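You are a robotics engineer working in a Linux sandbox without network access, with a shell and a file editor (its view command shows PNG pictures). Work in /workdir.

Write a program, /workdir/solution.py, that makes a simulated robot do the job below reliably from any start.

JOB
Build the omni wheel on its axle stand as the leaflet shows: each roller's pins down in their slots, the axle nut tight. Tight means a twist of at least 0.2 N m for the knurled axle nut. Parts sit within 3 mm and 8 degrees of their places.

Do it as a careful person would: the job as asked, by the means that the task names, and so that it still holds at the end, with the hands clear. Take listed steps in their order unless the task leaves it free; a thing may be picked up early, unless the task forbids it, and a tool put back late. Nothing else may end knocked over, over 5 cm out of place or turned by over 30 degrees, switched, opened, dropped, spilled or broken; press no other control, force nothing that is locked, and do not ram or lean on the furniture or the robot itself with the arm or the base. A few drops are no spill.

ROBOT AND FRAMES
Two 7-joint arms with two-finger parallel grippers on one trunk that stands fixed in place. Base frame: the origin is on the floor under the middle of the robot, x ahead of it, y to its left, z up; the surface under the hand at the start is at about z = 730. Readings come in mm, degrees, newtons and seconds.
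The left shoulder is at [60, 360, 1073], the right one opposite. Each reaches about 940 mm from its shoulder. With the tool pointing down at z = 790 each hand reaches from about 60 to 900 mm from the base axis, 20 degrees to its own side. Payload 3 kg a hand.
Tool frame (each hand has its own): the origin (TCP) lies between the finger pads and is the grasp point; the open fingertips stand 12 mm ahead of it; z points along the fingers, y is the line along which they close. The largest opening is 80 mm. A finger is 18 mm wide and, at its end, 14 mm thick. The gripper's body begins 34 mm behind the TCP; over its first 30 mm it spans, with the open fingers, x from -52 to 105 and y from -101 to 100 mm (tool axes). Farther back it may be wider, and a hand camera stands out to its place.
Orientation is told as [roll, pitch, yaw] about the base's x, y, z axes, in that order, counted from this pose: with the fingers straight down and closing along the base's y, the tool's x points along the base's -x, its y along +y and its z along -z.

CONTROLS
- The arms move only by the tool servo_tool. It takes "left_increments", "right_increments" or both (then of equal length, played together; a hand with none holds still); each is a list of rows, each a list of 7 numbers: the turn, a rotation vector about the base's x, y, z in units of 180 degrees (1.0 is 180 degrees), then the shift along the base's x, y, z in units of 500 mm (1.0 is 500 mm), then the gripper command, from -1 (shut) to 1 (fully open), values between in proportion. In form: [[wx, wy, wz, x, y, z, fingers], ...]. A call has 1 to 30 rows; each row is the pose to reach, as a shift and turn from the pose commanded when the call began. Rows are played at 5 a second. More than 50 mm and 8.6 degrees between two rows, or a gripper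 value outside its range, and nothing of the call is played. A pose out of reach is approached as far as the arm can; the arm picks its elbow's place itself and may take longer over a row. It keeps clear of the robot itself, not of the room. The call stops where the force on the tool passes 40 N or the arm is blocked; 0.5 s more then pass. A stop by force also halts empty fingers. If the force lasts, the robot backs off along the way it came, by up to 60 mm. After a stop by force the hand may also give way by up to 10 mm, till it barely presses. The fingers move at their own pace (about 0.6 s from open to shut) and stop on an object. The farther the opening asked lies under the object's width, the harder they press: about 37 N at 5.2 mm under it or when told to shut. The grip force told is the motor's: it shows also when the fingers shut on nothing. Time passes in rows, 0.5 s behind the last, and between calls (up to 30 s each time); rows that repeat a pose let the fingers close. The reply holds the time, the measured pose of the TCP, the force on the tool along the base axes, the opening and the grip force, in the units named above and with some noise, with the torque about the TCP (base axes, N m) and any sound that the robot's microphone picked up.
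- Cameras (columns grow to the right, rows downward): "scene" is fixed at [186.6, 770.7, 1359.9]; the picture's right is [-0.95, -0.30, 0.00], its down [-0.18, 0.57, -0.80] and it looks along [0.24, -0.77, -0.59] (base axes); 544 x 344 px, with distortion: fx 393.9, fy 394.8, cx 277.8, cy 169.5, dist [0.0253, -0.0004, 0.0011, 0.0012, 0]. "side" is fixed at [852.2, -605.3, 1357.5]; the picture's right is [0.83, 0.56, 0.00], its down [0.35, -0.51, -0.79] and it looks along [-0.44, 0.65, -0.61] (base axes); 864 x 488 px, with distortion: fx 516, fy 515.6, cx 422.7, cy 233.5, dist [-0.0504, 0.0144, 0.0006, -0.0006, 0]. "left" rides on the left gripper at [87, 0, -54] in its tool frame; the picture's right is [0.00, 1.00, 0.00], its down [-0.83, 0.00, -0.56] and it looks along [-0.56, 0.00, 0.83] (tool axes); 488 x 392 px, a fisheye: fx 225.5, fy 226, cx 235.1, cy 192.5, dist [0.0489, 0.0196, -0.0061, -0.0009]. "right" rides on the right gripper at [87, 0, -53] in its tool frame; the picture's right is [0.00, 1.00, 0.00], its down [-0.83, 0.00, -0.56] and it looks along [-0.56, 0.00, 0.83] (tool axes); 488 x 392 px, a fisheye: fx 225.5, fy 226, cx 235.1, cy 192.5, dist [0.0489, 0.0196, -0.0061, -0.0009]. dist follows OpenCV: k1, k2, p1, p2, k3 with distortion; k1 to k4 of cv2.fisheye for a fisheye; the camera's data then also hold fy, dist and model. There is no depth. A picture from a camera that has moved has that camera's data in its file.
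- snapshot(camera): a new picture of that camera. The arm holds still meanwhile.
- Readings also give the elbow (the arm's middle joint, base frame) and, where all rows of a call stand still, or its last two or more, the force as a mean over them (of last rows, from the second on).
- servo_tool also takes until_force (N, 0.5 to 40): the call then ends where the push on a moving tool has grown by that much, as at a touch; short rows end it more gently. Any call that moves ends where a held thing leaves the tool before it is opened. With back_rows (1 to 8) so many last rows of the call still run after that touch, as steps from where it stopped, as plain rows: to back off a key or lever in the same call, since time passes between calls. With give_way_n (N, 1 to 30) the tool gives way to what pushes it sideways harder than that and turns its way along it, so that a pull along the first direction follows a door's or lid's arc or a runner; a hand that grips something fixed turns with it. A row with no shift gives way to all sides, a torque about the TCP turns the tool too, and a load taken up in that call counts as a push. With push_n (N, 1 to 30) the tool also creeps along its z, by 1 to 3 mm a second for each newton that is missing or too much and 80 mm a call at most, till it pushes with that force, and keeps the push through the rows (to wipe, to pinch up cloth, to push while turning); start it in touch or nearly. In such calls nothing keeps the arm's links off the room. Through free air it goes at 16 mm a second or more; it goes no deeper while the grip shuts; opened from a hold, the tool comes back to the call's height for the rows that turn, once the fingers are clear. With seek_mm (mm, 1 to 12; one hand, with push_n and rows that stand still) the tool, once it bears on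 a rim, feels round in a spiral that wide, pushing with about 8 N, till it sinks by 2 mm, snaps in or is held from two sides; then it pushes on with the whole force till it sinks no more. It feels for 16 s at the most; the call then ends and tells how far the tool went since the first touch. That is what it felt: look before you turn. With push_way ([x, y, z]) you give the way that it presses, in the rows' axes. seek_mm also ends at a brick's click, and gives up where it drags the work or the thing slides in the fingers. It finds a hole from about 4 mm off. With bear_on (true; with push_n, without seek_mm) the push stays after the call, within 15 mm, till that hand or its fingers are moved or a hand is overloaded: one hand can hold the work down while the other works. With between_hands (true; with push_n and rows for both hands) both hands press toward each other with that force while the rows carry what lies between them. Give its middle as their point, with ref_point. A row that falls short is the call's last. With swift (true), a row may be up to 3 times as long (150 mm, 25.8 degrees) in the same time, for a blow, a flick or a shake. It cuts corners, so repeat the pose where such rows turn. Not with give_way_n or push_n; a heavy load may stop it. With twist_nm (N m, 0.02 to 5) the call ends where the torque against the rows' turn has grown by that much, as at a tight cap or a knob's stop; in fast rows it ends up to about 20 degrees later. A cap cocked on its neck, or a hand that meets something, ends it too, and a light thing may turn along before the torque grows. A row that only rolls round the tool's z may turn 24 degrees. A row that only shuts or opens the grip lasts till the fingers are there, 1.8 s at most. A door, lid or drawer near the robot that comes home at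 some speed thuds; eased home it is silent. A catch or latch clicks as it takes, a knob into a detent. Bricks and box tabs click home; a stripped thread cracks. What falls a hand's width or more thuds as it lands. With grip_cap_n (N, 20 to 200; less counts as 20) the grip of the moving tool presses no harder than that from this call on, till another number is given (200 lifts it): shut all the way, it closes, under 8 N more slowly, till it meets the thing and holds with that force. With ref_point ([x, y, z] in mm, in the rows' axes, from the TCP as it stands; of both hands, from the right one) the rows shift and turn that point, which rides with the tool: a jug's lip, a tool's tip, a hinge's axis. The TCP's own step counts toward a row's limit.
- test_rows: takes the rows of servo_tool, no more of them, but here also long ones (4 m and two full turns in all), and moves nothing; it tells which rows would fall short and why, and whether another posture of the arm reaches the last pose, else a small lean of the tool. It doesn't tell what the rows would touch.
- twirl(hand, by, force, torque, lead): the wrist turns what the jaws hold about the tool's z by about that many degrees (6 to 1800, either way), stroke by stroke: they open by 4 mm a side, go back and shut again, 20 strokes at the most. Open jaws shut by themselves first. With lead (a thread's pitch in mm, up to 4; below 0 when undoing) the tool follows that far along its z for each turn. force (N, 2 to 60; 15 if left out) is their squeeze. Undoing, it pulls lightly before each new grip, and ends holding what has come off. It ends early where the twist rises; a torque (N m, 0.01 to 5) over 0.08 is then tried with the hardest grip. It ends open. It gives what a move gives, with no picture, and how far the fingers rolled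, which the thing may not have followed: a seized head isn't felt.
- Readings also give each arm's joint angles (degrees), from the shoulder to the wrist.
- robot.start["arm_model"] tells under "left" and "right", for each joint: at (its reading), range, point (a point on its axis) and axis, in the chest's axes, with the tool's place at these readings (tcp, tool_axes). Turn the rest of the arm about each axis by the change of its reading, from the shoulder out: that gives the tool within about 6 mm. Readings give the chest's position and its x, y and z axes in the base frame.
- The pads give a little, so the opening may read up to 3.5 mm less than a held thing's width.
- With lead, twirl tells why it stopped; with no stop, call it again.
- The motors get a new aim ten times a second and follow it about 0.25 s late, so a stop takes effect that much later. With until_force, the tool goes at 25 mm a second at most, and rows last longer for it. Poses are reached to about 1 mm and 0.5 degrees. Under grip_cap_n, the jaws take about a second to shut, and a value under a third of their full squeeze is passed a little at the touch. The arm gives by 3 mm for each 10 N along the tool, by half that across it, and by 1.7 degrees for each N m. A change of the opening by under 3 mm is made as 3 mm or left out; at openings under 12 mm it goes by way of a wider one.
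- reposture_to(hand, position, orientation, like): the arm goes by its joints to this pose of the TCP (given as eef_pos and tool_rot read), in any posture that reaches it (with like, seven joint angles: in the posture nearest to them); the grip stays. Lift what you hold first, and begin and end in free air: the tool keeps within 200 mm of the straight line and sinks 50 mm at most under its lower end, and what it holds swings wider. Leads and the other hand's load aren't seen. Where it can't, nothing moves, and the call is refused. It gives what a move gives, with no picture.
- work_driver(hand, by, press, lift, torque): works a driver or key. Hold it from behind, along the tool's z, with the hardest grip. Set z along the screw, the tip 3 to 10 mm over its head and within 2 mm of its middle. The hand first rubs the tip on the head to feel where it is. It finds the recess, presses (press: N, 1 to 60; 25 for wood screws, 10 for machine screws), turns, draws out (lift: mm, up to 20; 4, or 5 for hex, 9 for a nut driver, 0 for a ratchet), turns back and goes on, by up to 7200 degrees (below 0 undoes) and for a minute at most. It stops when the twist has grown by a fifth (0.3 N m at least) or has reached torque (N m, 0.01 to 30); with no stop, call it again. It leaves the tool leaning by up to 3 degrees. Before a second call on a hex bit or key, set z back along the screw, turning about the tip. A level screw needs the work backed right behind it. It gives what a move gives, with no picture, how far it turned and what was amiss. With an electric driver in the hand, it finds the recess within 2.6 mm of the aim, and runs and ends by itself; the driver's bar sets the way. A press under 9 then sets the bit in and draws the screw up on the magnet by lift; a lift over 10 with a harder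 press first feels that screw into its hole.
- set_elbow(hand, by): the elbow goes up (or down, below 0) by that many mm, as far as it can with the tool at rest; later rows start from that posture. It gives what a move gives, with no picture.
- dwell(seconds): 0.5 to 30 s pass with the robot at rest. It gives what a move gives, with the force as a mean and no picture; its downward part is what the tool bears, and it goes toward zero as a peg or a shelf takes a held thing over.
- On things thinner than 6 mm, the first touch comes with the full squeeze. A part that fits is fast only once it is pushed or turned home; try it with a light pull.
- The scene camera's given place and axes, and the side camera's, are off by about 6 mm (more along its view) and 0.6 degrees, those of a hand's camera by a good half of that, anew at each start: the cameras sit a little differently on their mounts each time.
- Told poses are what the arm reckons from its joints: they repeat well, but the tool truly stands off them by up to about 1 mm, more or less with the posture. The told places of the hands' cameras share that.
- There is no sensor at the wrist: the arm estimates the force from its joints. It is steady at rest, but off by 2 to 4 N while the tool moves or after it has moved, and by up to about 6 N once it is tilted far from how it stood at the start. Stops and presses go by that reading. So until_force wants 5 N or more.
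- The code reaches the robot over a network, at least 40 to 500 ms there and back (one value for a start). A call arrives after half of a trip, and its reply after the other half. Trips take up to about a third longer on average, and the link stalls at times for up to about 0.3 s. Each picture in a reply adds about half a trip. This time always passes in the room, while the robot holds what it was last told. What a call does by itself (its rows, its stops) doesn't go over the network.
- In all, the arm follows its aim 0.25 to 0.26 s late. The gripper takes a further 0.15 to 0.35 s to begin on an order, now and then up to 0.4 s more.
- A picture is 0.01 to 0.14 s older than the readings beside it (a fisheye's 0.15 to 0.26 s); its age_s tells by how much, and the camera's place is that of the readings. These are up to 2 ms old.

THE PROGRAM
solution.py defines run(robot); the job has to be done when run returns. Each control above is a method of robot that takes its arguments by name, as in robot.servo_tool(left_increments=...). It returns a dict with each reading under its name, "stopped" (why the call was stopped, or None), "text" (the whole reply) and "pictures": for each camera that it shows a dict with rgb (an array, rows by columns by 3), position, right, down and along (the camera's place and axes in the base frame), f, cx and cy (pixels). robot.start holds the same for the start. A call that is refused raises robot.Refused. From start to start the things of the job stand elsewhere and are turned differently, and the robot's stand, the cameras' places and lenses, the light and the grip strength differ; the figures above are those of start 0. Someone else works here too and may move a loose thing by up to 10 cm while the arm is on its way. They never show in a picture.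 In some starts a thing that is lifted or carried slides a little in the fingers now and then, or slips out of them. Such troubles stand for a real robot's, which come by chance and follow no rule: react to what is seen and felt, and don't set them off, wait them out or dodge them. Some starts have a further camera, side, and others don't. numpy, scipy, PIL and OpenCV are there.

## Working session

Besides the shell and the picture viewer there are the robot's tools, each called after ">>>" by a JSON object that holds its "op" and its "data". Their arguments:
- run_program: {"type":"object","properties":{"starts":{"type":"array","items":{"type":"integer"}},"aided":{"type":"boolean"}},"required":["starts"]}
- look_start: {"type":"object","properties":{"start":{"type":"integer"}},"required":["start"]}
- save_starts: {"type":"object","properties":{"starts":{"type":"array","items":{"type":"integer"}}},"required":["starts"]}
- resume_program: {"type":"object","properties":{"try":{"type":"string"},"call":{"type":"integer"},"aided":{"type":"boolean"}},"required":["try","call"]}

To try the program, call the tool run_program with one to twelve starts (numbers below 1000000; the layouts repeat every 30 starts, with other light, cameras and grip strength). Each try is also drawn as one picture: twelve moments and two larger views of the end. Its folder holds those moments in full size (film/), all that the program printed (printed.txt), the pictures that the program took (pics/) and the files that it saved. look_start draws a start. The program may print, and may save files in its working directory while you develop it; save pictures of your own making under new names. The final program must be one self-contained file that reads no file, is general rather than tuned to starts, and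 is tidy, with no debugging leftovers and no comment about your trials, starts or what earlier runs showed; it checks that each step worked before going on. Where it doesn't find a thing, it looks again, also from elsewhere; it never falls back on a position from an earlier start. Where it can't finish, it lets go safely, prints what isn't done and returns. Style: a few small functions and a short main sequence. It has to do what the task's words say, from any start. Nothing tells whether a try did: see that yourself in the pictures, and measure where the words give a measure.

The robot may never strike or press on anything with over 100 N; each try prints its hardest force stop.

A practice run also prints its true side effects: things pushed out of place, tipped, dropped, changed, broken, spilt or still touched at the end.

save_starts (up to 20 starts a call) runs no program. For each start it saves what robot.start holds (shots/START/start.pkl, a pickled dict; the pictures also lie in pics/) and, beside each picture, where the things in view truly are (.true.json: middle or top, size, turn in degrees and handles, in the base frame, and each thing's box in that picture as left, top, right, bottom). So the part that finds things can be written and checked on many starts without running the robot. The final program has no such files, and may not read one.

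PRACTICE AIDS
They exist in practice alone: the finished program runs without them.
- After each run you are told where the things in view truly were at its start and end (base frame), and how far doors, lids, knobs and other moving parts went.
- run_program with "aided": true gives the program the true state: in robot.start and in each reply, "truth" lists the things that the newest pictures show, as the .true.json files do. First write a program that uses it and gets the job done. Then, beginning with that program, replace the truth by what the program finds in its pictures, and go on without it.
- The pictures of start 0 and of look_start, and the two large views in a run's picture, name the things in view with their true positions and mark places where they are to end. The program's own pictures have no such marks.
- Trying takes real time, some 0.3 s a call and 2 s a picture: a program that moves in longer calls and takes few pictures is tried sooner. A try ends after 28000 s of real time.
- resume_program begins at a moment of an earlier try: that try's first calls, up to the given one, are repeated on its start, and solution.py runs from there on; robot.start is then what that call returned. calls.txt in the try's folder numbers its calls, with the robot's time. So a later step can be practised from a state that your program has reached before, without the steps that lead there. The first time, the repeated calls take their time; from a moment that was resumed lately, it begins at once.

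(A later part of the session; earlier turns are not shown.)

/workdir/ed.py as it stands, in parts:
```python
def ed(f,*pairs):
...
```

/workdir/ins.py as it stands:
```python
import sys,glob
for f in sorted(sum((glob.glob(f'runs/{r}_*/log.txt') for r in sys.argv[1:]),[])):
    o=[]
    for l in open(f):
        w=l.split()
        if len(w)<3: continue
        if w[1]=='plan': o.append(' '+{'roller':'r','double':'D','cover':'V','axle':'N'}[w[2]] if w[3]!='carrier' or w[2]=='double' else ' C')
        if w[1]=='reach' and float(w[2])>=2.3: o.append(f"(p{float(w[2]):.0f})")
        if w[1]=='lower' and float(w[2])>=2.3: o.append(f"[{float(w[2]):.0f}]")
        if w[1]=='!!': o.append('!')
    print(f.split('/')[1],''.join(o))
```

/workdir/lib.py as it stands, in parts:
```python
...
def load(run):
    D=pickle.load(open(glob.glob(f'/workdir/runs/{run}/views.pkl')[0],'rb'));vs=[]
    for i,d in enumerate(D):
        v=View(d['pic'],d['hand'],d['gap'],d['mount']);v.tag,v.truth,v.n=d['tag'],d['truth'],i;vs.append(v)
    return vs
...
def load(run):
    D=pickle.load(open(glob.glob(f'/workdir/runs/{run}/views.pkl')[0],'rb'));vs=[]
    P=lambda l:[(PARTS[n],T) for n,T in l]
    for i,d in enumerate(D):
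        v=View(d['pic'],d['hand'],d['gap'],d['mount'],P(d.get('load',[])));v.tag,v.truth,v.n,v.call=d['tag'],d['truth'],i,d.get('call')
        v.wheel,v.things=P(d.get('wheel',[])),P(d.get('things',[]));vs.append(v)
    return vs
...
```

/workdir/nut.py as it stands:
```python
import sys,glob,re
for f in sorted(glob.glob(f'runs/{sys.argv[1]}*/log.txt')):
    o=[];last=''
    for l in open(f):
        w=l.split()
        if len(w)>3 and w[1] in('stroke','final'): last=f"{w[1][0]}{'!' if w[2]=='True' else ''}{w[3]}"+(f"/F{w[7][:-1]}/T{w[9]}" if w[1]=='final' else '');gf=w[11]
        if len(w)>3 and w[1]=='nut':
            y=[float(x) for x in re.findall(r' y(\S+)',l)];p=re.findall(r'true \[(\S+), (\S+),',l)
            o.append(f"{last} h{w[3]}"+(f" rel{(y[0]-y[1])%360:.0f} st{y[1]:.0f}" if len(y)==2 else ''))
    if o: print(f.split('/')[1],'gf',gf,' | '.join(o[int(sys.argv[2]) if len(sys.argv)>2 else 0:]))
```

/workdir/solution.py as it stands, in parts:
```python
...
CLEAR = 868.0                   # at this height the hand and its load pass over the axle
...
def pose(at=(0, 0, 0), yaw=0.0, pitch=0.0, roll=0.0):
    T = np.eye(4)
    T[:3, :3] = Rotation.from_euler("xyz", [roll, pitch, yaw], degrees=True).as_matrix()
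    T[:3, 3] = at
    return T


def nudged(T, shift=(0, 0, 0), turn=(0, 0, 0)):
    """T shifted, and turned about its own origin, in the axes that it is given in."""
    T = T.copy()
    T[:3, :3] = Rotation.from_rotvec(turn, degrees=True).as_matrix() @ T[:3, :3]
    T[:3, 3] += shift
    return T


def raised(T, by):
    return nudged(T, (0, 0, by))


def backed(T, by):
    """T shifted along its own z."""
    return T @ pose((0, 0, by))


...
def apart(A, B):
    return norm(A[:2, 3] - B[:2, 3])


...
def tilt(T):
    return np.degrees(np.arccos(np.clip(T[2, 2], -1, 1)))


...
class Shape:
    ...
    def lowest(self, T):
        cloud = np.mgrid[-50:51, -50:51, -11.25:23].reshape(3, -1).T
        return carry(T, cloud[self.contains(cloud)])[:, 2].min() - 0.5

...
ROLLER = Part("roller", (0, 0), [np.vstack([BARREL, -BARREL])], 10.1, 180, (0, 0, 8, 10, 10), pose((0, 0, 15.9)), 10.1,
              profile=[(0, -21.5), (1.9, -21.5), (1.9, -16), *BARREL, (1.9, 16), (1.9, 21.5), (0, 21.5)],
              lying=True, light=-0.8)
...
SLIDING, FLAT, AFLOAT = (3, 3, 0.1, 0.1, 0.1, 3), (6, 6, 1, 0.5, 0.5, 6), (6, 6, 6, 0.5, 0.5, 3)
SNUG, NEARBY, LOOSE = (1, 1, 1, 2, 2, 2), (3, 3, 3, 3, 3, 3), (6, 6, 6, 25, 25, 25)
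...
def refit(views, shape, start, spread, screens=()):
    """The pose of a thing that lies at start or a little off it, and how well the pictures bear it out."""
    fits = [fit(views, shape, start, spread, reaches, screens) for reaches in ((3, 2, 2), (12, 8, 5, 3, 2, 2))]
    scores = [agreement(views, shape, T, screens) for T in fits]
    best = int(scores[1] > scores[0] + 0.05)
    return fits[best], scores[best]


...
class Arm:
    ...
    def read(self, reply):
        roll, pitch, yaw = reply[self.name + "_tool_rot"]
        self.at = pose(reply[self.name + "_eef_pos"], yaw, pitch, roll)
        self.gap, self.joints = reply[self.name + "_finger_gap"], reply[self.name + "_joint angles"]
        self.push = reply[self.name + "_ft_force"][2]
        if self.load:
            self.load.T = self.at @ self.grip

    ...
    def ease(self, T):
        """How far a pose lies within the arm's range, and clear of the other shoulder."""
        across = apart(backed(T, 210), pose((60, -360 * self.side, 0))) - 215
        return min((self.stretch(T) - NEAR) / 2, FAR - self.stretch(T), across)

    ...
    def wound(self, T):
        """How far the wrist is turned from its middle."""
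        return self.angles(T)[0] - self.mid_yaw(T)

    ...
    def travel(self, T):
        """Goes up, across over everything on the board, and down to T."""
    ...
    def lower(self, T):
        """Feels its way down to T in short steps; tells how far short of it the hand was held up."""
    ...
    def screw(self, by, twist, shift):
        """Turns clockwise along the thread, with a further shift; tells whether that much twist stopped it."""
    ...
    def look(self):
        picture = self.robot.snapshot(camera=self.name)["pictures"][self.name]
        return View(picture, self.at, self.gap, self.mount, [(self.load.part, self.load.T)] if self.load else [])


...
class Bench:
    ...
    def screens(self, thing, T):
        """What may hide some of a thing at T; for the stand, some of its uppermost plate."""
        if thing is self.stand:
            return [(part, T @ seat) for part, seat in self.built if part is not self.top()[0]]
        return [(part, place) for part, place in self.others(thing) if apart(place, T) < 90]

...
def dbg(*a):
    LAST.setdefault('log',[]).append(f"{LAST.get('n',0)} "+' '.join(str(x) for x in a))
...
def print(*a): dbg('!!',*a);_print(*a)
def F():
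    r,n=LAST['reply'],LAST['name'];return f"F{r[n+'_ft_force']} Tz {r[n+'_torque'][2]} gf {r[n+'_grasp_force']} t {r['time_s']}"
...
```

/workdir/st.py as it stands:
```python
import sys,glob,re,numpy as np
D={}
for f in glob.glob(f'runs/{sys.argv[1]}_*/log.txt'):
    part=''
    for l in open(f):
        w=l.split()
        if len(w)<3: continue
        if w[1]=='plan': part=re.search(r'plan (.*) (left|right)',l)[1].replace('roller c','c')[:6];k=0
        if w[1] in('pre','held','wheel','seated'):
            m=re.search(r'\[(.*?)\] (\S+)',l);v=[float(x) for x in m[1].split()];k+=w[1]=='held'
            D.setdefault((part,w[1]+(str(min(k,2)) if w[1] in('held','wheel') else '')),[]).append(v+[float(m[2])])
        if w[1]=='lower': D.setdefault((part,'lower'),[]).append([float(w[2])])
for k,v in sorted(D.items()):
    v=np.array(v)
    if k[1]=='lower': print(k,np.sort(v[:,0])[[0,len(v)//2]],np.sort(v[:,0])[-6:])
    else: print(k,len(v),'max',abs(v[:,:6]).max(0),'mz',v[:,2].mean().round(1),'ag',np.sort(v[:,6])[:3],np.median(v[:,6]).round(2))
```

```bash
cd /workdir && cat src/c_view.py src/d_search.py
```

```text
# ---------------------------------------------------------------- measuring in pictures

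# How far a fit may shift and turn a thing.
SLIDING, FLAT, AFLOAT = (3, 3, 0.1, 0.1, 0.1, 3), (6, 6, 1, 0.5, 0.5, 6), (6, 6, 6, 0.5, 0.5, 3)
SNUG, NEARBY, LOOSE = (1, 1, 1, 2, 2, 2), (3, 3, 3, 3, 3, 3), (6, 6, 6, 25, 25, 25)
HELD, THREADED = (1.2, 1.2, 3, 3, 3, 3), (0.3, 0.3, 3, 0.5, 0.5, 0.1)


class View:
    """A picture of a hand's camera, with the hand's pose, opening and load at that moment."""

    def __init__(self, picture, hand, gap, mount, load=()):
        self.picture, self.hand, self.gap, self.mount, self.load = picture, hand, gap, mount, load
        self.rgb = cv2.GaussianBlur(picture["rgb"].astype(np.float32) ** 2, (0, 0), 0.6) ** 0.5
        self.told = np.eye(4)
        self.told[:3] = np.array([picture[k] for k in ("right", "down", "along", "position")]).T

    def camera(self):
        return self.told @ self.mount

    def project(self, points, camera=None):
        """Pixels of points in the base frame, by the fisheye model."""
        q = carry(inv(self.camera() if camera is None else camera), points)
        p, r = self.picture, np.hypot(q[..., 0], q[..., 1]) + 1e-9
        a = np.arctan2(r, q[..., 2])
        scale = a * np.polyval([*p["dist"][::-1], 1], np.minimum(a * a, 2)) / r
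        return np.stack([p["f"] * q[..., 0] * scale + p["cx"], p["fy"] * q[..., 1] * scale + p["cy"]], -1)

    def shows(self, points):
        """Which points lie in the picture and aren't hidden by the hand."""
        camera, pixels = self.camera(), self.project(points)
        shown = ((pixels > 4) & (pixels < np.array(self.rgb.shape[1::-1]) - 5)).all(-1)
        shown &= unit(points - camera[:3, 3]) @ camera[:3, 2] > 0.52
        eye = carry(inv(self.hand), camera[:3, 3])
        rays = carry(inv(self.hand), points) - eye
        for x in (-9.5, -3, 3, 9.5):
            share = (x - eye[0]) / np.maximum(rays[..., 0], 1e-6)
            y, z = abs(eye[1] + share * rays[..., 1]) - self.gap / 2, eye[2] + share * rays[..., 2]
            finger = (z > -TIP - 1) & (y > -1) & (y < 15 + np.maximum(0, z - 3))
            shown &= ~((share < 1) & (finger | (z > 24)))
        return shown

    def sample(self, pixels):
        return cv2.remap(self.rgb, pixels.astype(np.float32), None, cv2.INTER_CUBIC)

    def match(self, shape, T, reach, screens=()):
        """For each visible edge point: the point, its normal, the picture's edge near it, and its strength."""
        eye = self.camera()[:3, 3]
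        points, ways = shape.edges(carry(inv(T), eye))
        shown = self.shows(carry(T, points))
        for other, place in [*screens, *(held for held in self.load if held[0] is not shape)]:
            shown &= ~other.hides(carry(inv(place) @ T, points), carry(inv(place), eye))
        points, ways = points[shown], ways[shown]
        pixels = self.project(carry(T, points))
        along = unit(self.project(carry(T, points + 0.1 * ways)) - pixels)
        normals = along[:, ::-1] * (1, -1)
        if not len(points):
            return points, normals, pixels, np.zeros(0)
        steps = np.arange(-reach - 1, reach + 1.1, 0.5)
        line = pixels[:, None] + normals[:, None] * steps[:, None]
        left, middle, right = (self.sample(line + side * along[:, None]) for side in (-1, 0, 1))
        light = (left ** 2 + middle ** 2 + right ** 2) / 3      # a blurred edge lies where the light is halfway
        slope = norm((light[:, 2:] - light[:, :-2]) / (2 * middle.mean(1, keepdims=True) + 8), axis=2)
        before, at, after = slope[:, :-2], slope[:, 1:-1], slope[:, 2:]
        strength = ((at > before) & (at >= after)) * np.maximum(0, at - norm(right - left, axis=2)[:, 2:-2] / 2)
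        places = steps[2:-2] + 0.25 * (before - after) / np.minimum(before - 2 * at + after, -1e-6)
        best = np.arange(len(points)), (strength * np.exp(-1.5 * (steps[2:-2] / reach) ** 2)).argmax(1)
        return points, normals, pixels + np.clip(places[best], -reach, reach)[:, None] * normals, strength[best]


def agreement(views, shape, T, screens=()):
    """The share of the model's visible edges that the pictures show in their place."""
    hits = []
    for view in views:
        points, _, found, strength = view.match(shape, T, 2.5, screens)
        hits += list((norm(view.project(carry(T, points)) - found, axis=1) < 0.9) * np.clip(strength / 3 - 0.5, 0, 1))
    return float(np.sum(hits) / max(len(hits), 25 * len(views)))


def fit(views, shape, start, spread, reaches=(7, 5, 3, 2, 2), screens=(), calibrate=False):
    """The pose near start at which the shape's edges lie on the pictures' edges.

    spread tells how far the pose may be off (three shifts, three turns). With calibrate, the
    camera's seat on the hand is corrected along with it.
    """
    T, mount = start, views[0].mount
    n = 12 if calibrate else 6
    prior = 1 / np.r_[spread, 4, 4, 4, 0.5, 0.5, 0.5][:n] ** 2

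    def misfit(step):
        step = np.r_[step, np.zeros(12 - n)]
        place, seat = nudged(T, step[:3], step[3:6]), nudged(mount, step[6:9], step[9:])
        return np.concatenate([((view.project(carry(place, points), view.told @ seat) - found) * normals).sum(1)
                               for view, (points, normals, found, _) in zip(views, matches)])

    for reach in reaches:
        matches = [view.match(shape, T, reach, screens) for view in views]
        trust = np.clip((np.concatenate([m[3] for m in matches]) - 2) / 12, 0, 1) * (2 / reach) ** 2
        step, error = np.zeros(n), misfit(np.zeros(n))
        J = np.array([misfit(1e-3 * way) - error for way in np.eye(n)]).T / 1e-3
        drift = np.r_[between(start, T), between(np.eye(4), mount)][:n]
        for width in np.geomspace(reach, reach / 3, 6):
            weight = trust / (1 + ((error + J @ step) / width) ** 2) ** 2
            step = -np.linalg.solve(J.T @ (J * weight[:, None]) + np.diag(prior), J.T @ (weight * error) + prior * drift)
        T = nudged(T, step[:3], step[3:6])
        if calibrate:
            mount[:] = nudged(mount, step[6:9], step[9:])
    return uppermost(T) if shape.lying else T


def refit(views, shape, start, spread, screens=()):
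    """The pose of a thing that lies at start or a little off it, and how well the pictures bear it out."""
    fits = [fit(views, shape, start, spread, reaches, screens) for reaches in ((3, 2, 2), (12, 8, 5, 3, 2, 2))]
    scores = [agreement(views, shape, T, screens) for T in fits]
    best = int(scores[1] > scores[0] + 0.05)
    return fits[best], scores[best]


def likeliest(fits):
    return max(fits, key=lambda pair: pair[1])


# ---------------------------------------------------------------- finding things

def grid(middle, half, cell):
    x, y = np.meshgrid(*(np.arange(m - h, m + h, cell) for m, h in zip(middle, half)), indexing="ij")
    return np.stack([x, y, np.full(x.shape, middle[2])], -1)


def flattened(views, points):
    """The pictures laid onto a level grid: their colours as logarithms, their edges as doubled angles."""
    colours, edges, total = 0, 0, 1e-3
    for view in views:
        flat = np.log((np.maximum(view.sample(view.project(points)), 0) + 8) / float(np.percentile(view.rgb, 80) + 8))
        doubled = ((cv2.Sobel(flat, -1, 0, 1) + 1j * cv2.Sobel(flat, -1, 1, 0)) ** 2).sum(-1)
        weight = view.shows(points) * unit(view.camera()[:3, 3] - points)[..., 2] ** 4
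        colours = colours + weight[..., None] * flat
        edges = edges + weight * doubled / (abs(doubled) + 0.3)
        total = total + weight
    return cv2.blur(colours / total[..., None], (3, 3)), edges / total


def template(outlines, yaw, cell):
    """Turned outlines on a grid: the area within them, and their normals as doubled angles."""
    half = int(norm(np.vstack(outlines), axis=1).max() / cell) + 3
    rings = [ring @ pose(yaw=yaw)[:2, :2].T / cell + half for ring in outlines]
    area, rim = np.zeros((2 * half + 1,) * 2), np.zeros((2 * half + 1,) * 2, complex)
    cv2.fillPoly(area, [np.int32(16 * ring[:, ::-1]) for ring in rings], 1, shift=4)
    for ring in rings:
        sides = np.roll(ring, 1, 0) - ring
        doubled = -(sides @ (1, 1j)) ** 2 / norm(sides, axis=1)
        n = int(2 * norm(sides, axis=1).max()) + 1
        spots = ring + sides * (np.arange(n)[:, None, None] + 0.5) / n
        np.add.at(rim, tuple(spots.round().astype(int).T), doubled[:, None] / n)
    return area / area.sum(), ndimage.gaussian_filter(rim / abs(rim).sum(), 0.6)


def sightings(views, part, near, half, cell, yaws=None):
    """The level poses round near at which the part's outline and colour show, the likeliest first."""
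    points = grid(raised(near, part.level - part.rest)[:3, 3], half, cell)
    yaws = np.arange(0, part.period, 5) if yaws is None else yaws
    colours, edges = flattened(views, points)
    off_tint = norm(colours[..., ::2] - colours[..., 1:2] - part.tint, axis=-1) - 0.1 - 0.3 * norm(part.tint)
    off_colour = np.clip(off_tint, 0, 1) + np.clip(colours.max(-1) - part.light, 0, 1)
    scores = []
    for yaw in yaws:
        area, rim = template(part.outlines, yaw, cell)
        pairs = (edges.real, rim.real), (edges.imag, rim.imag), (off_colour, -area)
        scores.append(sum(cv2.filter2D(layer, -1, kernel, borderType=cv2.BORDER_REPLICATE) for layer, kernel in pairs))
    score, turn = np.max(scores, 0), np.argmax(scores, 0)
    peaks = map(tuple, np.argwhere((score == ndimage.maximum_filter(score, int(30 / cell))) & (score > 0.1)))
    peaks = sorted(peaks, key=lambda peak: -score[peak])
    return [raised(pose(points[peak], yaws[turn[peak]]), part.rest - part.level) for peak in peaks]


def best_fit(views, part, guess, screens):
    """The part's pose near guess, however it lies, and how well the pictures bear it out."""
    def vacant(T):
        return all(norm(between(T, place)[:3]) > 10 for other, place in screens if other is part)

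    seen = next(filter(vacant, sightings(views, part, guess, (45, 45), 1.5)), guess)
    if part is ROLLER and seen is guess:
        return guess, 0.0
    ray = sum(unit(view.camera()[:3, 3] - seen[:3, 3]) for view in views)
    ways = {STAND: [pose(yaw=yaw) for yaw in range(0, 90, 15)],
            RACK: [pose((0, y, 0)) for y in (-42, 0, 42)],
            ROLLER: [pose((x, 0, 0), yaw) for x in (0, -7, 7) for yaw in (0, -25, 25)],
            NUT: [pose((0, 0, 0), *way) for way in [(0, 0), (0, 180), *product(range(0, 360, 45), (40, 90, 140))]]}
    starts = [nudged(seen, -depth * ray / ray[2]) @ way for way in ways.get(part, [pose()]) for depth in (0, 9)]
    fits = [refit(views, part, start, LOOSE, screens) for start in (guess, *starts)]
    return likeliest((T, vacant(T) * score) for T, score in fits)


def fit_camera(views, part, guess):
    """Corrects the camera's seat on the hand till the views agree on a part on the board; gives its pose."""
    starts = [nudged(guess, (x, y, 0)) for x in (-6, 0, 6) for y in (-6, 0, 6)]
    singly = [likeliest(refit([view], part, T, AFLOAT) for T in starts)[0] for view in views]
    effects = np.vstack([np.c_[view.told[:3, :3], -np.eye(3, 2)] for view in views])
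    shifts = np.linalg.pinv(effects) @ np.concatenate([between(T, guess)[:3] for T in singly])
    views[0].mount[:3, 3] += shifts[:3]
    return fit(views, part, nudged(guess, (*shifts[3:], 0)), FLAT, (7, 5, 3, 2, 2), calibrate=True)
```

```bash
cd /workdir && python3 ins.py 028 | cut -c1-200 | head -50; ls; ls runs 2>/dev/null | tail -3
```

```text
028_start1  C r r r r[2] D(p10) r r r r V N!
028_start17  C r r r! r D r r r r V N!
028_start19  C r r r r D r r! r r r V N! N!
028_start2  C! C r r r r D D r r r r[4] V V N N!
028_start20  C(p9)(p9) r r r r D r r r r V N!
028_start24  C r! r r r D! D[3] r r! r r V N!
028_start25  C r r r r D r r r r V N!
028_start26  C r r r r D r r r r V N!
028_start27  C r r r r D r! r r r! r[10][4] r V N!
028_start28  C r r r r D r r r r V N!
028_start29  C r r r r D r r r r V N!
028_start9  C r r r r D(p10)! D r r r r V! V N!! N!
base.py
ed.py
exp.py
exp_full.py
exp_stack.py
fitdim.py
gam.py
geo.py
ins.py
ins2.py
lib.py
mk.sh
mkheld.py
mksets.py
mont.py
nut.py
old
pics
rs.py
runs
shots
show.py
sm.sh
solution.py
src
st.py
start0
t1.py
t10.py
t11.py
t12.py
t13.py
t14.py
t15.py
t16.py
t17.py
t18.py
t19.py
t2.py
t3.py
t4.py
t5.py
t6.py
t7.py
t8.py
t9.py
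tab.py
tab2.py
tcal.py
tloc.py
tnut.py
tsur.py
v
028_start28
028_start29
028_start9
```

```bash
cd /workdir && cat ed.py; python3 nut.py 028 7 | cut -c1-220; grep -n -B12 -A8 '!! ' runs/028_start9/log.txt | grep -v step | cut -c1-200 | tail -60
```

```text
def ed(f,*pairs):
    import glob
    p=glob.glob(f'/workdir/src/{f}_*.py')[0];s=open(p).read()
    for a,b in zip(pairs[::2],pairs[1::2]):
        if isinstance(a,tuple):
            i=s.index(a[0]);j=s.index(a[1],i) if a[1] else len(s);s=s[:i]+b+s[j:]
        else:
            assert s.count(a)==1,(s.count(a),a);s=s.replace(a,b)
    open(p,'w').write(s)
028_start1 gf 26.1 s270 h1.18 rel276 st-41 | f60/F9.5/T0.1 h0.99 rel216 st-41 | f60/F8.9/T0.06 h0.76 rel156 st-41 | f60/F9.5/T0.05 h0.61 rel96 st-41 | f60/F6.9/T-0.03 h0.37 rel37 st-41 | f60/F8.2/T0.21 h0.29 rel338 st-42
028_start17 gf 34.1 s270 h2.18 rel24 st122 | s270 h1.23 rel118 st118 | f60/F9.9/T-0.15 h1.0 rel58 st118 | f60/F9.9/T-0.14 h0.73 rel358 st118 | f60/F8.8/T-0.07 h0.54 rel299 st117 | f60/F6.8/T-0.25 h0.34 rel239 st117 | f60
028_start19 gf 40.0 s270 h1.1 rel325 st-117 | f60/F11.0/T0.0 h0.93 rel265 st-117 | f60/F9.0/T0.12 h0.68 rel205 st-117 | f60/F10.8/T0.19 h0.46 rel144 st-116 | f60/F9.2/T0.04 h0.27 rel84 st-116 | f60/F7.4/T0.02 h0.23 rel37
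028_start2 gf 40.8 s270 h1.0 rel163 st-21 | f60/F7.8/T0.11 h0.74 rel103 st-21 | f60/F7.0/T0.02 h0.55 rel42 st-21 | f60/F5.3/T-0.07 h0.3 rel342 st-21 | f60/F5.9/T0.04 h0.12 rel283 st-21 | f60/F4.9/T0.14 h-0.02 rel223 st-2
028_start20 gf 27.2 s270 h1.42 rel276 st132 | s151 h0.91 rel129 st128 | f!23/F-2.3/T-0.01 h0.81 rel106 st128 | f60/F9.3/T-0.01 h0.7 rel45 st128 | f60/F6.9/T-0.06 h0.44 rel345 st127 | f60/F10.9/T0.07 h0.31 rel286 st126 | 
028_start24 gf 44.0 s270 h1.02 rel12 st-119 | f60/F11.0/T0.0 h0.78 rel312 st-119 | f60/F11.1/T-0.02 h0.58 rel252 st-119 | f60/F10.4/T-0.08 h0.4 rel192 st-119 | f60/F10.8/T0.07 h0.19 rel132 st-119 | f!59/F-0.7/T0.19 h0.05
028_start25 gf 21.2 s270 h1.26 rel341 st-12 | f60/F8.6/T0.02 h1.1 rel282 st-12 | f60/F9.6/T0.01 h0.87 rel221 st-12 | f60/F8.6/T0.15 h0.67 rel162 st-12 | f60/F11.0/T0.14 h0.51 rel102 st-12 | f60/F10.4/T0.2 h0.37 rel43 st-
028_start26 gf 40.2 s270 h1.47 rel292 st143 | s165 h0.95 rel128 st142 | f60/F6.7/T0.0 h0.7 rel68 st142 | f60/F6.8/T0.0 h0.51 rel8 st142 | f!58/F-0.2/T-0.07 h0.47 rel325 st143 | f!16/F-0.7/T-0.15 h0.46 rel319 st132
028_start27 gf 45.0 s270 h1.23 rel46 st155 | f60/F11.5/T0.0 h1.01 rel346 st155 | f60/F10.0/T-0.1 h0.81 rel286 st155 | f60/F10.5/T-0.07 h0.59 rel226 st155 | f60/F10.1/T0.09 h0.42 rel166 st155 | f60/F9.2/T0.16 h0.23 rel109
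028_start28 gf 34.1 s270 h1.2 rel328 st90 | f60/F10.4/T0.1 h0.96 rel268 st90 | f60/F9.6/T-0.11 h0.92 rel208 st90 | f60/F6.6/T-0.02 h0.69 rel148 st90 | f60/F10.1/T-0.11 h0.43 rel88 st90 | f59/F8.3/T0.21 h0.3 rel31 st89 | 
028_start29 gf 25.9 s270 h1.26 rel341 st137 | f60/F11.6/T-0.18 h1.02 rel281 st137 | f60/F11.5/T-0.04 h0.8 rel221 st137 | f60/F12.9/T-0.06 h0.6 rel161 st137 | f60/F11.0/T-0.27 h0.46 rel101 st137 | f!46/F1.1/T-0.27 h0.43 r
028_start9 gf 39.0 s270 h1.25 rel321 st135 | f60/F8.6/T-0.23 h1.07 rel261 st135 | f60/F8.9/T-0.04 h0.86 rel201 st135 | f60/F10.9/T-0.1 h0.6 rel141 st135 | f60/F12.7/T-0.34 h0.43 rel81 st135 | f!45/F2.1/T-0.11 h0.35 rel32
134-239  pre 52 [-0.1  0.1  0.2  0.2 -0.1  0.1] 0.86
--
239-388 plan cover left [383.7 209.2 762.3 | r0.0 p0.0 y-7.9] 0 83.0
240-390   JOINTS right [419.8 -620.4 1060.0 | r0.2 p-0.2 y-0.2] [ 28 -34 -58 137 -31  66 -11]
241-391    elbow [ -2 -20 -33 139 -12  59 -26] [ 0.1  0.  -0.1  0.2 -0.2 -0.1]
242-392    elbow [-30 -17  -6 139  -2  58 -34] [-0.2 -0.3 -0.1  0.2 -0.2 -0.2]
243-394  pre 75 [-0.7 -0.1 -0.3  0.2  0.3 -0.2] 0.88
248-403  reach -0.2 F[-0.2, 0.0, 2.7] Tz -0.03 gf 0.1 t 698.1
249-404  gap 26.7 [-0.6  0.6 -0.2 -0.2 -0.2  0.3]
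250-406   TEXT stopped in row 8 (left hand): the held thing left the tool; the commanded pose is now the measured one [403.6 215.1 867.4 | r-0.0 p0.1 y-7.3] 0.0
251:406 !! mounting the cover: it slipped out of the fingers
252-413 locate double carrier 76 [613.2 274.4 777.9 | r0.0 p-0.1 y46.4] 0.79 true [614.0, 274.0, 788.0] y46.0 t0
253-420 locate cover 79 [382.8 214.1 741.7 | r0.2 p-0.0 y37.2] 0.9 true [384.0, 214.0, 750.0] y-143.0 t0
254-420 plan cover left [382.8 214.1 762.3 | r0.0 p0.0 y-97.8] 0 82.9
255-423  pre 82 [ 0.1  0.1 -0.2  0.4 -0.1  0.1] 0.87
--
277-451  lower 1.2 F[-0.6, -0.3, 2.9] Tz -0.07 gf 38.9 t 778.7
278-454  seated 85 [-0.1  0.2  0.3  0.2  0.   0.3] 0.84 true [614.0, 274.0, 807.0] y-43.0 t0 [ 30  24 -21 125  16  33 -31]
279-460 locate axle nut 86 [335.6 -8.9 749.5 | r0.7 p0.4 y-0.3] 0.64 true [410.0, -23.0, 749.0] y109.0 t0
280-460 plan axle nut left [335.6 -8.9 759.5 | r0.0 p0.0 y-90.3] 0 34.1
281-462  pre 89 [-0.7 -0.1  0.   0.   0.   0. ] 0.14
282:462 !! mounting the axle nut: it isn't where it was
283-468 locate cover 90 [613.1 274.3 798.7 | r0.1 p-0.2 y46.8] 0.85 true [614.0, 274.0, 807.0] y-43.0 t0
284-475 locate axle nut 93 [337.7 -7.5 745.3 | r-179.5 p65.1 y-0.7] 0.27 true [410.0, -23.0, 749.0] y109.0 t0
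285-476   JOINTS left [539.6 320.4 1010.4 | r-0.2 p19.8 y-0.3] [ 111  -15 -104  120  -12   77   14]
286-477    elbow [ 119  -10 -112  120   -7   76   11] [-0.5 -0.1  0.4 -0.3 -0.1  0.3]
287-478    elbow [ 119  -10 -112  120   -7   76   11] [-0.5  0.2  0.3 -0.2 -0.1  0.3]
288-479    elbow [ 119  -10 -112  120   -7   76   11] [-0.5  0.2  0.3 -0.2 -0.1  0.3]
289-482    elbow [ 147  -20 -120  111   -8   76   31] [-0.1 -0.1  1.  -0.2 -0.   0.3]
290-483    elbow [ 156  -16 -131  112   -3   76   28] [-0.1 -0.1  1.  -0.2 -0.   0.3]
291-484    elbow [ 156  -16 -131  112   -3   76   28] [-0.1  0.   0.9 -0.2 -0.1  0.3]
292-487    elbow [ 164  -57 -102   87  -38   90   64] [-0.7  0.4  1.1 -0.1 -0.   0.1]
293-488    elbow [ 164  -57 -102   87  -38   90   64] [-0.7  0.4  1.  -0.1 -0.   0.1]
294-489    elbow [ 164  -57 -102   87  -38   90   64] [-0.7  0.4  1.  -0.1 -0.   0.1]
295-491   TEXT left hand out of reach, approached as far as the arm can: row 3 (row 3: joint 1 at its end (1 is at the shoulder); short by 22.0 mm and 0.0 degrees) [538.7 -47.9 1010.4 | r-0.1 p19.9 y0
296:491 !! mounting the axle nut: the hand can't get there
297-494    elbow [ 31 -37 -60 137 -34  68  -9] [ 0.3 -0.8  0.1 -0.4  0.   0. ]
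298-495    elbow [-16 -18 -19 139  -6  59 -31] [ 0.4 -0.9  0.1 -0.4 -0.1 -0. ]
299-501 locate cover 99 [613.1 274.4 798.6 | r0.0 p-0.1 y46.7] 0.86 true [614.0, 274.0, 807.0] y-43.0 t0
300-508 locate axle nut 102 [339.3 -12.6 743.4 | r179.9 p71.3 y179.5] 0.23 true [410.0, -23.0, 749.0] y109.0 t0
301-510    elbow [ 36   5 -33 120   4  76   1] [-0.1 -0.7 -0.2 -0.2  0.  -0.2]
302-511    elbow [ 36   5 -33 120   4  76   1] [-0.1 -0.7 -0.2 -0.2  0.  -0.2]
303-512    elbow [ 36   5 -33 120   4  76   1] [-0.1 -0.7 -0.2 -0.2  0.  -0.2]
304-526 locate axle nut 109 [409.2 -22.2 749.3 | r0.8 p0.2 y9.9] 0.94 true [410.0, -23.0, 749.0] y109.0 t0
--
355-663  wheel [ 0.1  0.5  0.2 -0.1  0.3  0. ] 0.76
356-663  nut 126 0.6 0.82 true [612.0, 273.0, 823.0] y-84.0 t0 true [612.0, 273.0, 785.0] y135.0 t0
357-671  final False 60 24.5 F[-0.2, -1.0, 12.7] Tz -0.34 gf 38.6 t 1247.9
358-674  wheel [ 0.1  0.4  0.2 -0.1  0.2 -0. ] 0.72
359-674  nut 127 0.43 0.82 true [612.0, 273.0, 822.0] y-144.0 t0 true [612.0, 273.0, 785.0] y135.0 t0
360-678   TEXT stopped in row 8 (left hand): the torque grew by the amount asked; the commanded pose is now the measured one [611.9 273.5 832.3 | r-0.1 p-0.1 y35.7] 24.5
361-678  final True 45 24.5 F[-0.3, 0.7, 2.1] Tz -0.11 gf 38.4 t 1261.5
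362-681  wheel [ 0.4  0.6  0.2 -0.1  0.2  4. ] 0.73
363-681  nut 128 0.35 0.88 true [612.0, 274.0, 822.0] y171.0 t0 true [612.0, 274.0, 785.0] y139.0 t0
364-687  final False 60 24.6 F[-1.9, -0.8, 7.9] Tz 0.31 gf 39.0 t 1277.3
365-690  wheel [  0.6   0.4   0.4  -0.    0.1 -31.5] 0.72
366-690  nut 129 0.25 0.77 true [612.0, 274.0, 822.0] y132.0 t0 true [612.0, 274.0, 785.0] y108.0 t0
367:696 !! The wheel is built and its nut is tight.
368-699    elbow [ -2 -20 -32 138 -12  60 -26] [-0.5  0.3 -0.4 -0.3  0.1  0. ]
369-700    elbow [-25 -17 -10 139  -3  59 -33] [-0.6 -0.2  0.  -0.3  0.1 -0.1]
```

```bash
cd /workdir && cat src/[a-w]_*.py | grep -v '^\s*dbg(' | awk 'length>120 {print length": "$0}'; python3 -m pyflakes --version; python3 -m pycodestyle --version
```

```text
121:             step = -np.linalg.solve(J.T @ (J * weight[:, None]) + np.diag(prior), J.T @ (weight * error) + prior * drift)
126:         return 0.03 * points[:, 0].max() + 0.1 * tilt(H) + 0.02 * abs(arm.wound(H)) - min(room, 20) - min(arm.ease(H), 40) / 3
124:     seen, score = refit([view], thing.part, thing.T, SLIDING if thing.part.rolls else NEARBY, bench.screens(thing, thing.T))
123:     H = min((nudged(H, turn=(0, 0, yaw)) for yaw in range(0, 360, 15)), key=lambda H: bench.cost(arm, raised(H, 2), thing))
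127:     best = np.argmin([bench.cost(arm, raised(H, 30), thing) - apart(H @ pose((-87, 0, 0)), bench.stand.T) / 10 for H in hands])
python3.13: No module named pyflakes
python3.13: No module named pycodestyle
```

```bash
cd /workdir && python3 st.py 028 | cut -c1-200; ls runs/028_start9; for s in 17 24; do grep -n -B1 -A4 "doesn't sit" runs/028_start$s/log.txt | cut -c1-200; done
```

```text
('axle n', 'held1') 12 max [1.2 1.1 1.7 0.9 1.7 0. ] mz 0.7 ag [0.71 0.75 0.76] 0.84
('axle n', 'held2') 12 max [0.5 0.3 0.6 0.3 0.9 0. ] mz 0.3 ag [0.7  0.72 0.76] 0.84
('axle n', 'lower') [0.5 1.1] [1.1 1.2 1.2 1.3 1.3 1.5]
('axle n', 'pre') 15 max [1.1 0.6 0.  0.  0.  0.4] mz 0.0 ag [0.14 0.78 0.82] 0.9
('axle n', 'seated') 12 max [0.7 1.1 0.9 0.7 0.6 0. ] mz 0.3 ag [0.77 0.83 0.85] 0.86
('axle n', 'wheel1') 12 max [2.3 1.1 1.  0.1 0.2 0.3] mz 0.4 ag [0.78 0.8  0.8 ] 0.82
('axle n', 'wheel2') 208 max [ 3.7  4.9  1.6  0.3  0.4 55.8] mz 0.4 ag [0.66 0.67 0.67] 0.75
('carrie', 'held1') 12 max [1.3 0.8 0.8 0.5 0.5 0.3] mz -0.2 ag [0.72 0.75 0.75] 0.78
('carrie', 'held2') 12 max [0.3 0.4 0.6 0.1 0.1 0.1] mz -0.0 ag [0.75 0.75 0.75] 0.77
('carrie', 'lower') [-1.  0.] [0.  0.1 0.5 0.5 0.6 0.6]
('carrie', 'pre') 13 max [1.4 0.5 0.6 0.2 0.3 0.2] mz 0.2 ag [0.64 0.74 0.74] 0.77
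('carrie', 'seated') 12 max [1.2 1.1 0.4 0.4 0.4 2.3] mz -0.0 ag [0.73 0.75 0.75] 0.8
('carrie', 'wheel1') 12 max [1.5 0.8 2.2 0.6 0.6 0. ] mz -0.9 ag [0.5  0.6  0.62] 0.68
('carrie', 'wheel2') 12 max [0.4 0.7 1.7 0.5 0.6 0. ] mz -0.6 ag [0.54 0.58 0.59] 0.65
('cover', 'held1') 12 max [1.4 0.9 0.6 0.4 0.4 0.5] mz 0.0 ag [0.78 0.79 0.8 ] 0.86
('cover', 'held2') 12 max [0.6 0.3 0.3 0.1 0.1 0.1] mz -0.0 ag [0.79 0.81 0.82] 0.85
('cover', 'lower') [0.2 1. ] [1.  1.1 1.2 1.3 1.3 1.6]
('cover', 'pre') 14 max [0.7 0.8 0.7 0.4 0.6 0.2] mz 0.1 ag [0.77 0.8  0.82] 0.85
('cover', 'seated') 12 max [0.6 0.6 0.8 0.2 0.2 0.4] mz 0.4 ag [0.82 0.82 0.84] 0.86
('cover', 'wheel1') 12 max [1.5 1.2 0.6 0.3 0.4 0.2] mz 0.0 ag [0.74 0.75 0.75] 0.76
('cover', 'wheel2') 12 max [0.7 0.6 0.6 0.1 0.4 0.2] mz 0.2 ag [0.68 0.73 0.73] 0.75
('double', 'held1') 12 max [1.3 1.2 4.1 0.6 0.4 0.6] mz -0.3 ag [0.73 0.75 0.76] 0.8
('double', 'held2') 13 max [0.4 0.4 0.5 0.1 0.2 0.1] mz -0.0 ag [0.73 0.75 0.77] 0.8
('double', 'lower') [0.1 0.8] [0.9 0.9 1.  1.2 1.3 2.9]
('double', 'pre') 15 max [0.8 0.9 1.1 0.2 0.4 0.2] mz 0.1 ag [0.74 0.75 0.76] 0.81
('double', 'seated') 12 max [0.8 0.5 0.7 0.3 0.2 0.8] mz 0.2 ag [0.75 0.77 0.78] 0.81
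('double', 'wheel1') 12 max [1.3 1.7 0.6 0.2 0.3 0.7] mz -0.1 ag [0.48 0.5  0.54] 0.58
('double', 'wheel2') 13 max [0.4 0.7 0.8 0.1 0.2 0.4] mz -0.3 ag [0.48 0.52 0.55] 0.61
('roller', 'held1') 96 max [1.9 1.4 2.6 1.6 0.4 1.7] mz 0.3 ag [0.44 0.54 0.55] 0.94
('roller', 'held2') 99 max [1.2 0.6 2.2 1.  0.4 0.8] mz 0.1 ag [0.43 0.44 0.48] 0.79
('roller', 'lower') [-0.2  0.6] [ 2.2  2.2  2.3  4.   4.5 10.4]
('roller', 'pre') 99 max [2.4 1.5 0.  0.  0.  3.8] mz 0.0 ag [0.33 0.4  0.43] 0.61
('roller', 'seated') 96 max [0.7 0.9 0.7 1.  1.3 1. ] mz 0.0 ag [0.42 0.44 0.45] 0.67
('roller', 'wheel1') 96 max [2.3 1.6 0.8 0.4 0.4 2.3] mz -0.1 ag [0.59 0.62 0.62] 0.74
('roller', 'wheel2') 195 max [1.6 1.5 0.7 0.3 0.3 2.4] mz 0.1 ag [0.59 0.61 0.62] 0.74
calls.txt
film
film.png
log.txt
pics
printed.txt
solution.py
views.pkl
97-168  seated 37 [-0.  -0.8 -0.6  0.   0.1 -0.4] 0.42 true [538.0, 47.0, 774.0] y-102.0 t11 [ 43  35  -2 110   2  36 -67]
98:168 !! mounting the roller: it doesn't sit in its seat
99-174 locate roller carrier 38 [546.0 84.5 764.1 | r-0.0 p0.2 y77.3] 0.69 true [546.0, 86.0, 771.0] y-13.0 t0
100-180 locate roller 41 [538.0 46.0 774.5 | r-5.6 p0.0 y79.0] 0.52 true [538.0, 47.0, 774.0] y-102.0 t11
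101-180 plan roller right [408.0 -109.4 768.9 | r0.0 p0.0 y88.9] 0 9.0
102-182  pre 44 [-0.1 -0.1  0.   0.   0.  -1.4] 0.52
58-121  seated 29 [ 0.7 -0.3 -0.5  0.4 -0.  -0.2] 0.44 true [305.0, -30.0, 774.0] y176.0 t11 [  61   15   -3  145    6   20 -102]
59:121 !! mounting the roller: it doesn't sit in its seat
60-127 locate roller carrier 30 [265.6 -25.9 763.8 | r0.4 p-0.3 y86.0] 0.67 true [266.0, -27.0, 771.0] y-94.0 t0
61-133 locate roller 33 [304.8 -29.0 773.9 | r-0.9 p0.0 y176.4] 0.67 true [305.0, -30.0, 774.0] y176.0 t11
62-133 plan roller left [342.8 -161.4 768.9 | r0.0 p0.0 y-89.8] 0 9.0
63-135  pre 36 [ 0.2 -0.9  0.  -0.   0.   0.2] 0.63
--
229-377  seated 70 [-0.   0.4 -0.3 -0.1  0.1 -0.7] 0.45 true [239.0, 3.0, 795.0] y-49.0 t11 [ 72   5  -8 157   2  18 -17]
230:377 !! mounting the roller: it doesn't sit in its seat
231-383 locate double carrier 71 [265.1 -25.9 777.7 | r0.1 p-0.2 y86.6] 0.68 true [265.0, -27.0, 788.0] y-93.0 t0
232-389 locate roller 74 [238.7 4.0 795.2 | r-0.9 p0.0 y132.0] 0.54 true [239.0, 3.0, 795.0] y-49.0 t11
233-389 plan roller left [444.2 -203.8 768.9 | r0.0 p0.0 y-90.2] 0 9.0
234-391  pre 77 [-0.9 -0.4  0.  -0.   0.   1.8] 0.62
```

```bash
cd /workdir && rm -rf old/src028 && cp -r src old/src028 && python3 - <<'E'
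from ed import ed
ed('e',"""                break
        return self.at[2, 3] - T[2, 3]
""","""                break
        dbg(' lower' if self.load else ' reach', round(self.at[2, 3] - T[2, 3], 1), F())
        return self.at[2, 3] - T[2, 3]
""",
("        left = self.lower(T)\n","    def screw"),"        return self.lower(T) < 2.3\n\n")
ed('c',"""            step = -np.linalg.solve(J.T @ (J * weight[:, None]) + np.diag(prior), J.T @ (weight * error) + prior * drift)
""","""            step = -np.linalg.solve(J.T * weight @ J + np.diag(prior), J.T * weight @ error + prior * drift)
""")
ed('f',"""        return 0.03 * points[:, 0].max() + 0.1 * tilt(H) + 0.02 * abs(arm.wound(H)) - min(room, 20) - min(arm.ease(H), 40) / 3
""","""        strain = 0.1 * tilt(H) + 0.02 * abs(arm.wound(H)) - min(arm.ease(H), 40) / 3
        return strain + 0.03 * points[:, 0].max() - min(room, 20)
""")
ed('g',"""    view = arm.look()
    seen, score = refit([view], thing.part, thing.T, SLIDING if thing.part.rolls else NEARBY, bench.screens(thing, thing.T))
""","""    view, spread = arm.look(), SLIDING if thing.part.rolls else NEARBY
    seen, score = refit([view], thing.part, thing.T, spread, bench.screens(thing, thing.T))
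""",
"""    H = min((nudged(H, turn=(0, 0, yaw)) for yaw in range(0, 360, 15)), key=lambda H: bench.cost(arm, raised(H, 2), thing))
""","""    hands = [nudged(H, turn=(0, 0, yaw)) for yaw in range(0, 360, 15)]
    H = min(hands, key=lambda hand: bench.cost(arm, raised(hand, 2), thing))
""",
('''    """Lowers the load into its seat; where''',"    arm.travel(backed(H, CLEAR - H[2, 3]))"),
'''    """Lowers the load into its seat; where it is held up, tries again a little to the side."""
    def cost(turn):
        hand = bench.stand.T @ seat @ turn @ inv(arm.grip)
        camera = hand @ pose((-87, 0, 0))
        return bench.cost(arm, raised(hand, 30), arm.load) - apart(camera, bench.stand.T) / 10

    arm, part = bench.arm, bench.arm.load.part
    height = 14 if part is ROLLER else 90 - part.lowest(seat)
    seat = seat @ min(part.turns, key=cost)
    H = bench.stand.T @ seat @ inv(arm.grip)
''',
"        stopped = bench.arm.screw(min(270","        bench.arm.screw(min(270",
"dbg(' stroke', stopped,","dbg(' stroke', bool(LAST['reply']['stopped']),",
"        except Mishap as why:\n","        except (Mishap, bench.arm.robot.Refused) as why:\n")
E
cat > fin.sh <<'E'
cat src/[a-w]_*.py | grep -v '^\s*dbg(' | python3 -c "import sys;open('solution.py','w').write(sys.stdin.read().rstrip()+'\n')"
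python3 - <<'P'
import ast,builtins,symtable
s=open('solution.py').read()
print('lines',s.count('\n'),'long',[i+1 for i,l in enumerate(s.split('\n')) if len(l)>120])
t=ast.parse(s)
import solution
loads={n.id for n in ast.walk(t) if isinstance(n,ast.Name) and isinstance(n.ctx,ast.Load)}|{n.attr for n in ast.walk(t) if isinstance(n,ast.Attribute) and isinstance(n.ctx,ast.Load)}
print('unused globals',[k for k in vars(solution) if not k.startswith('__') and k not in loads])
print('unused attrs',{n.attr for n in ast.walk(t) if isinstance(n,ast.Attribute) and isinstance(n.ctx,ast.Store)}-loads, {f.name for f in ast.walk(t) if isinstance(f,ast.FunctionDef)}-loads)
for f in ast.walk(t):
    if isinstance(f,ast.FunctionDef):
        st={n.id for n in ast.walk(f) if isinstance(n,ast.Name) and isinstance(n.ctx,ast.Store)}|{a.arg for a in f.args.args}
        ld={n.id for n in ast.walk(f) if isinstance(n,ast.Name) and isinstance(n.ctx,ast.Load)}
        if st-ld-{'_'}: print('unused in',f.name,st-ld-{'_'})
def walk(tb):
    for y in tb.get_symbols():
        if y.is_global() and y.get_name() not in vars(solution) and not hasattr(builtins,y.get_name()): print('undefined',tb.get_name(),y.get_name())
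    for c in tb.get_children(): walk(c)
for c in symtable.symtable(s,'s','exec').get_children(): walk(c)
P
E
sh fin.sh; grep -n 'dbg\|\.n\b' solution.py
```

```text
lines 1061 long []
unused globals ['run']
unused attrs set() {'run'}
undefined top self
undefined top part
undefined top seat
```

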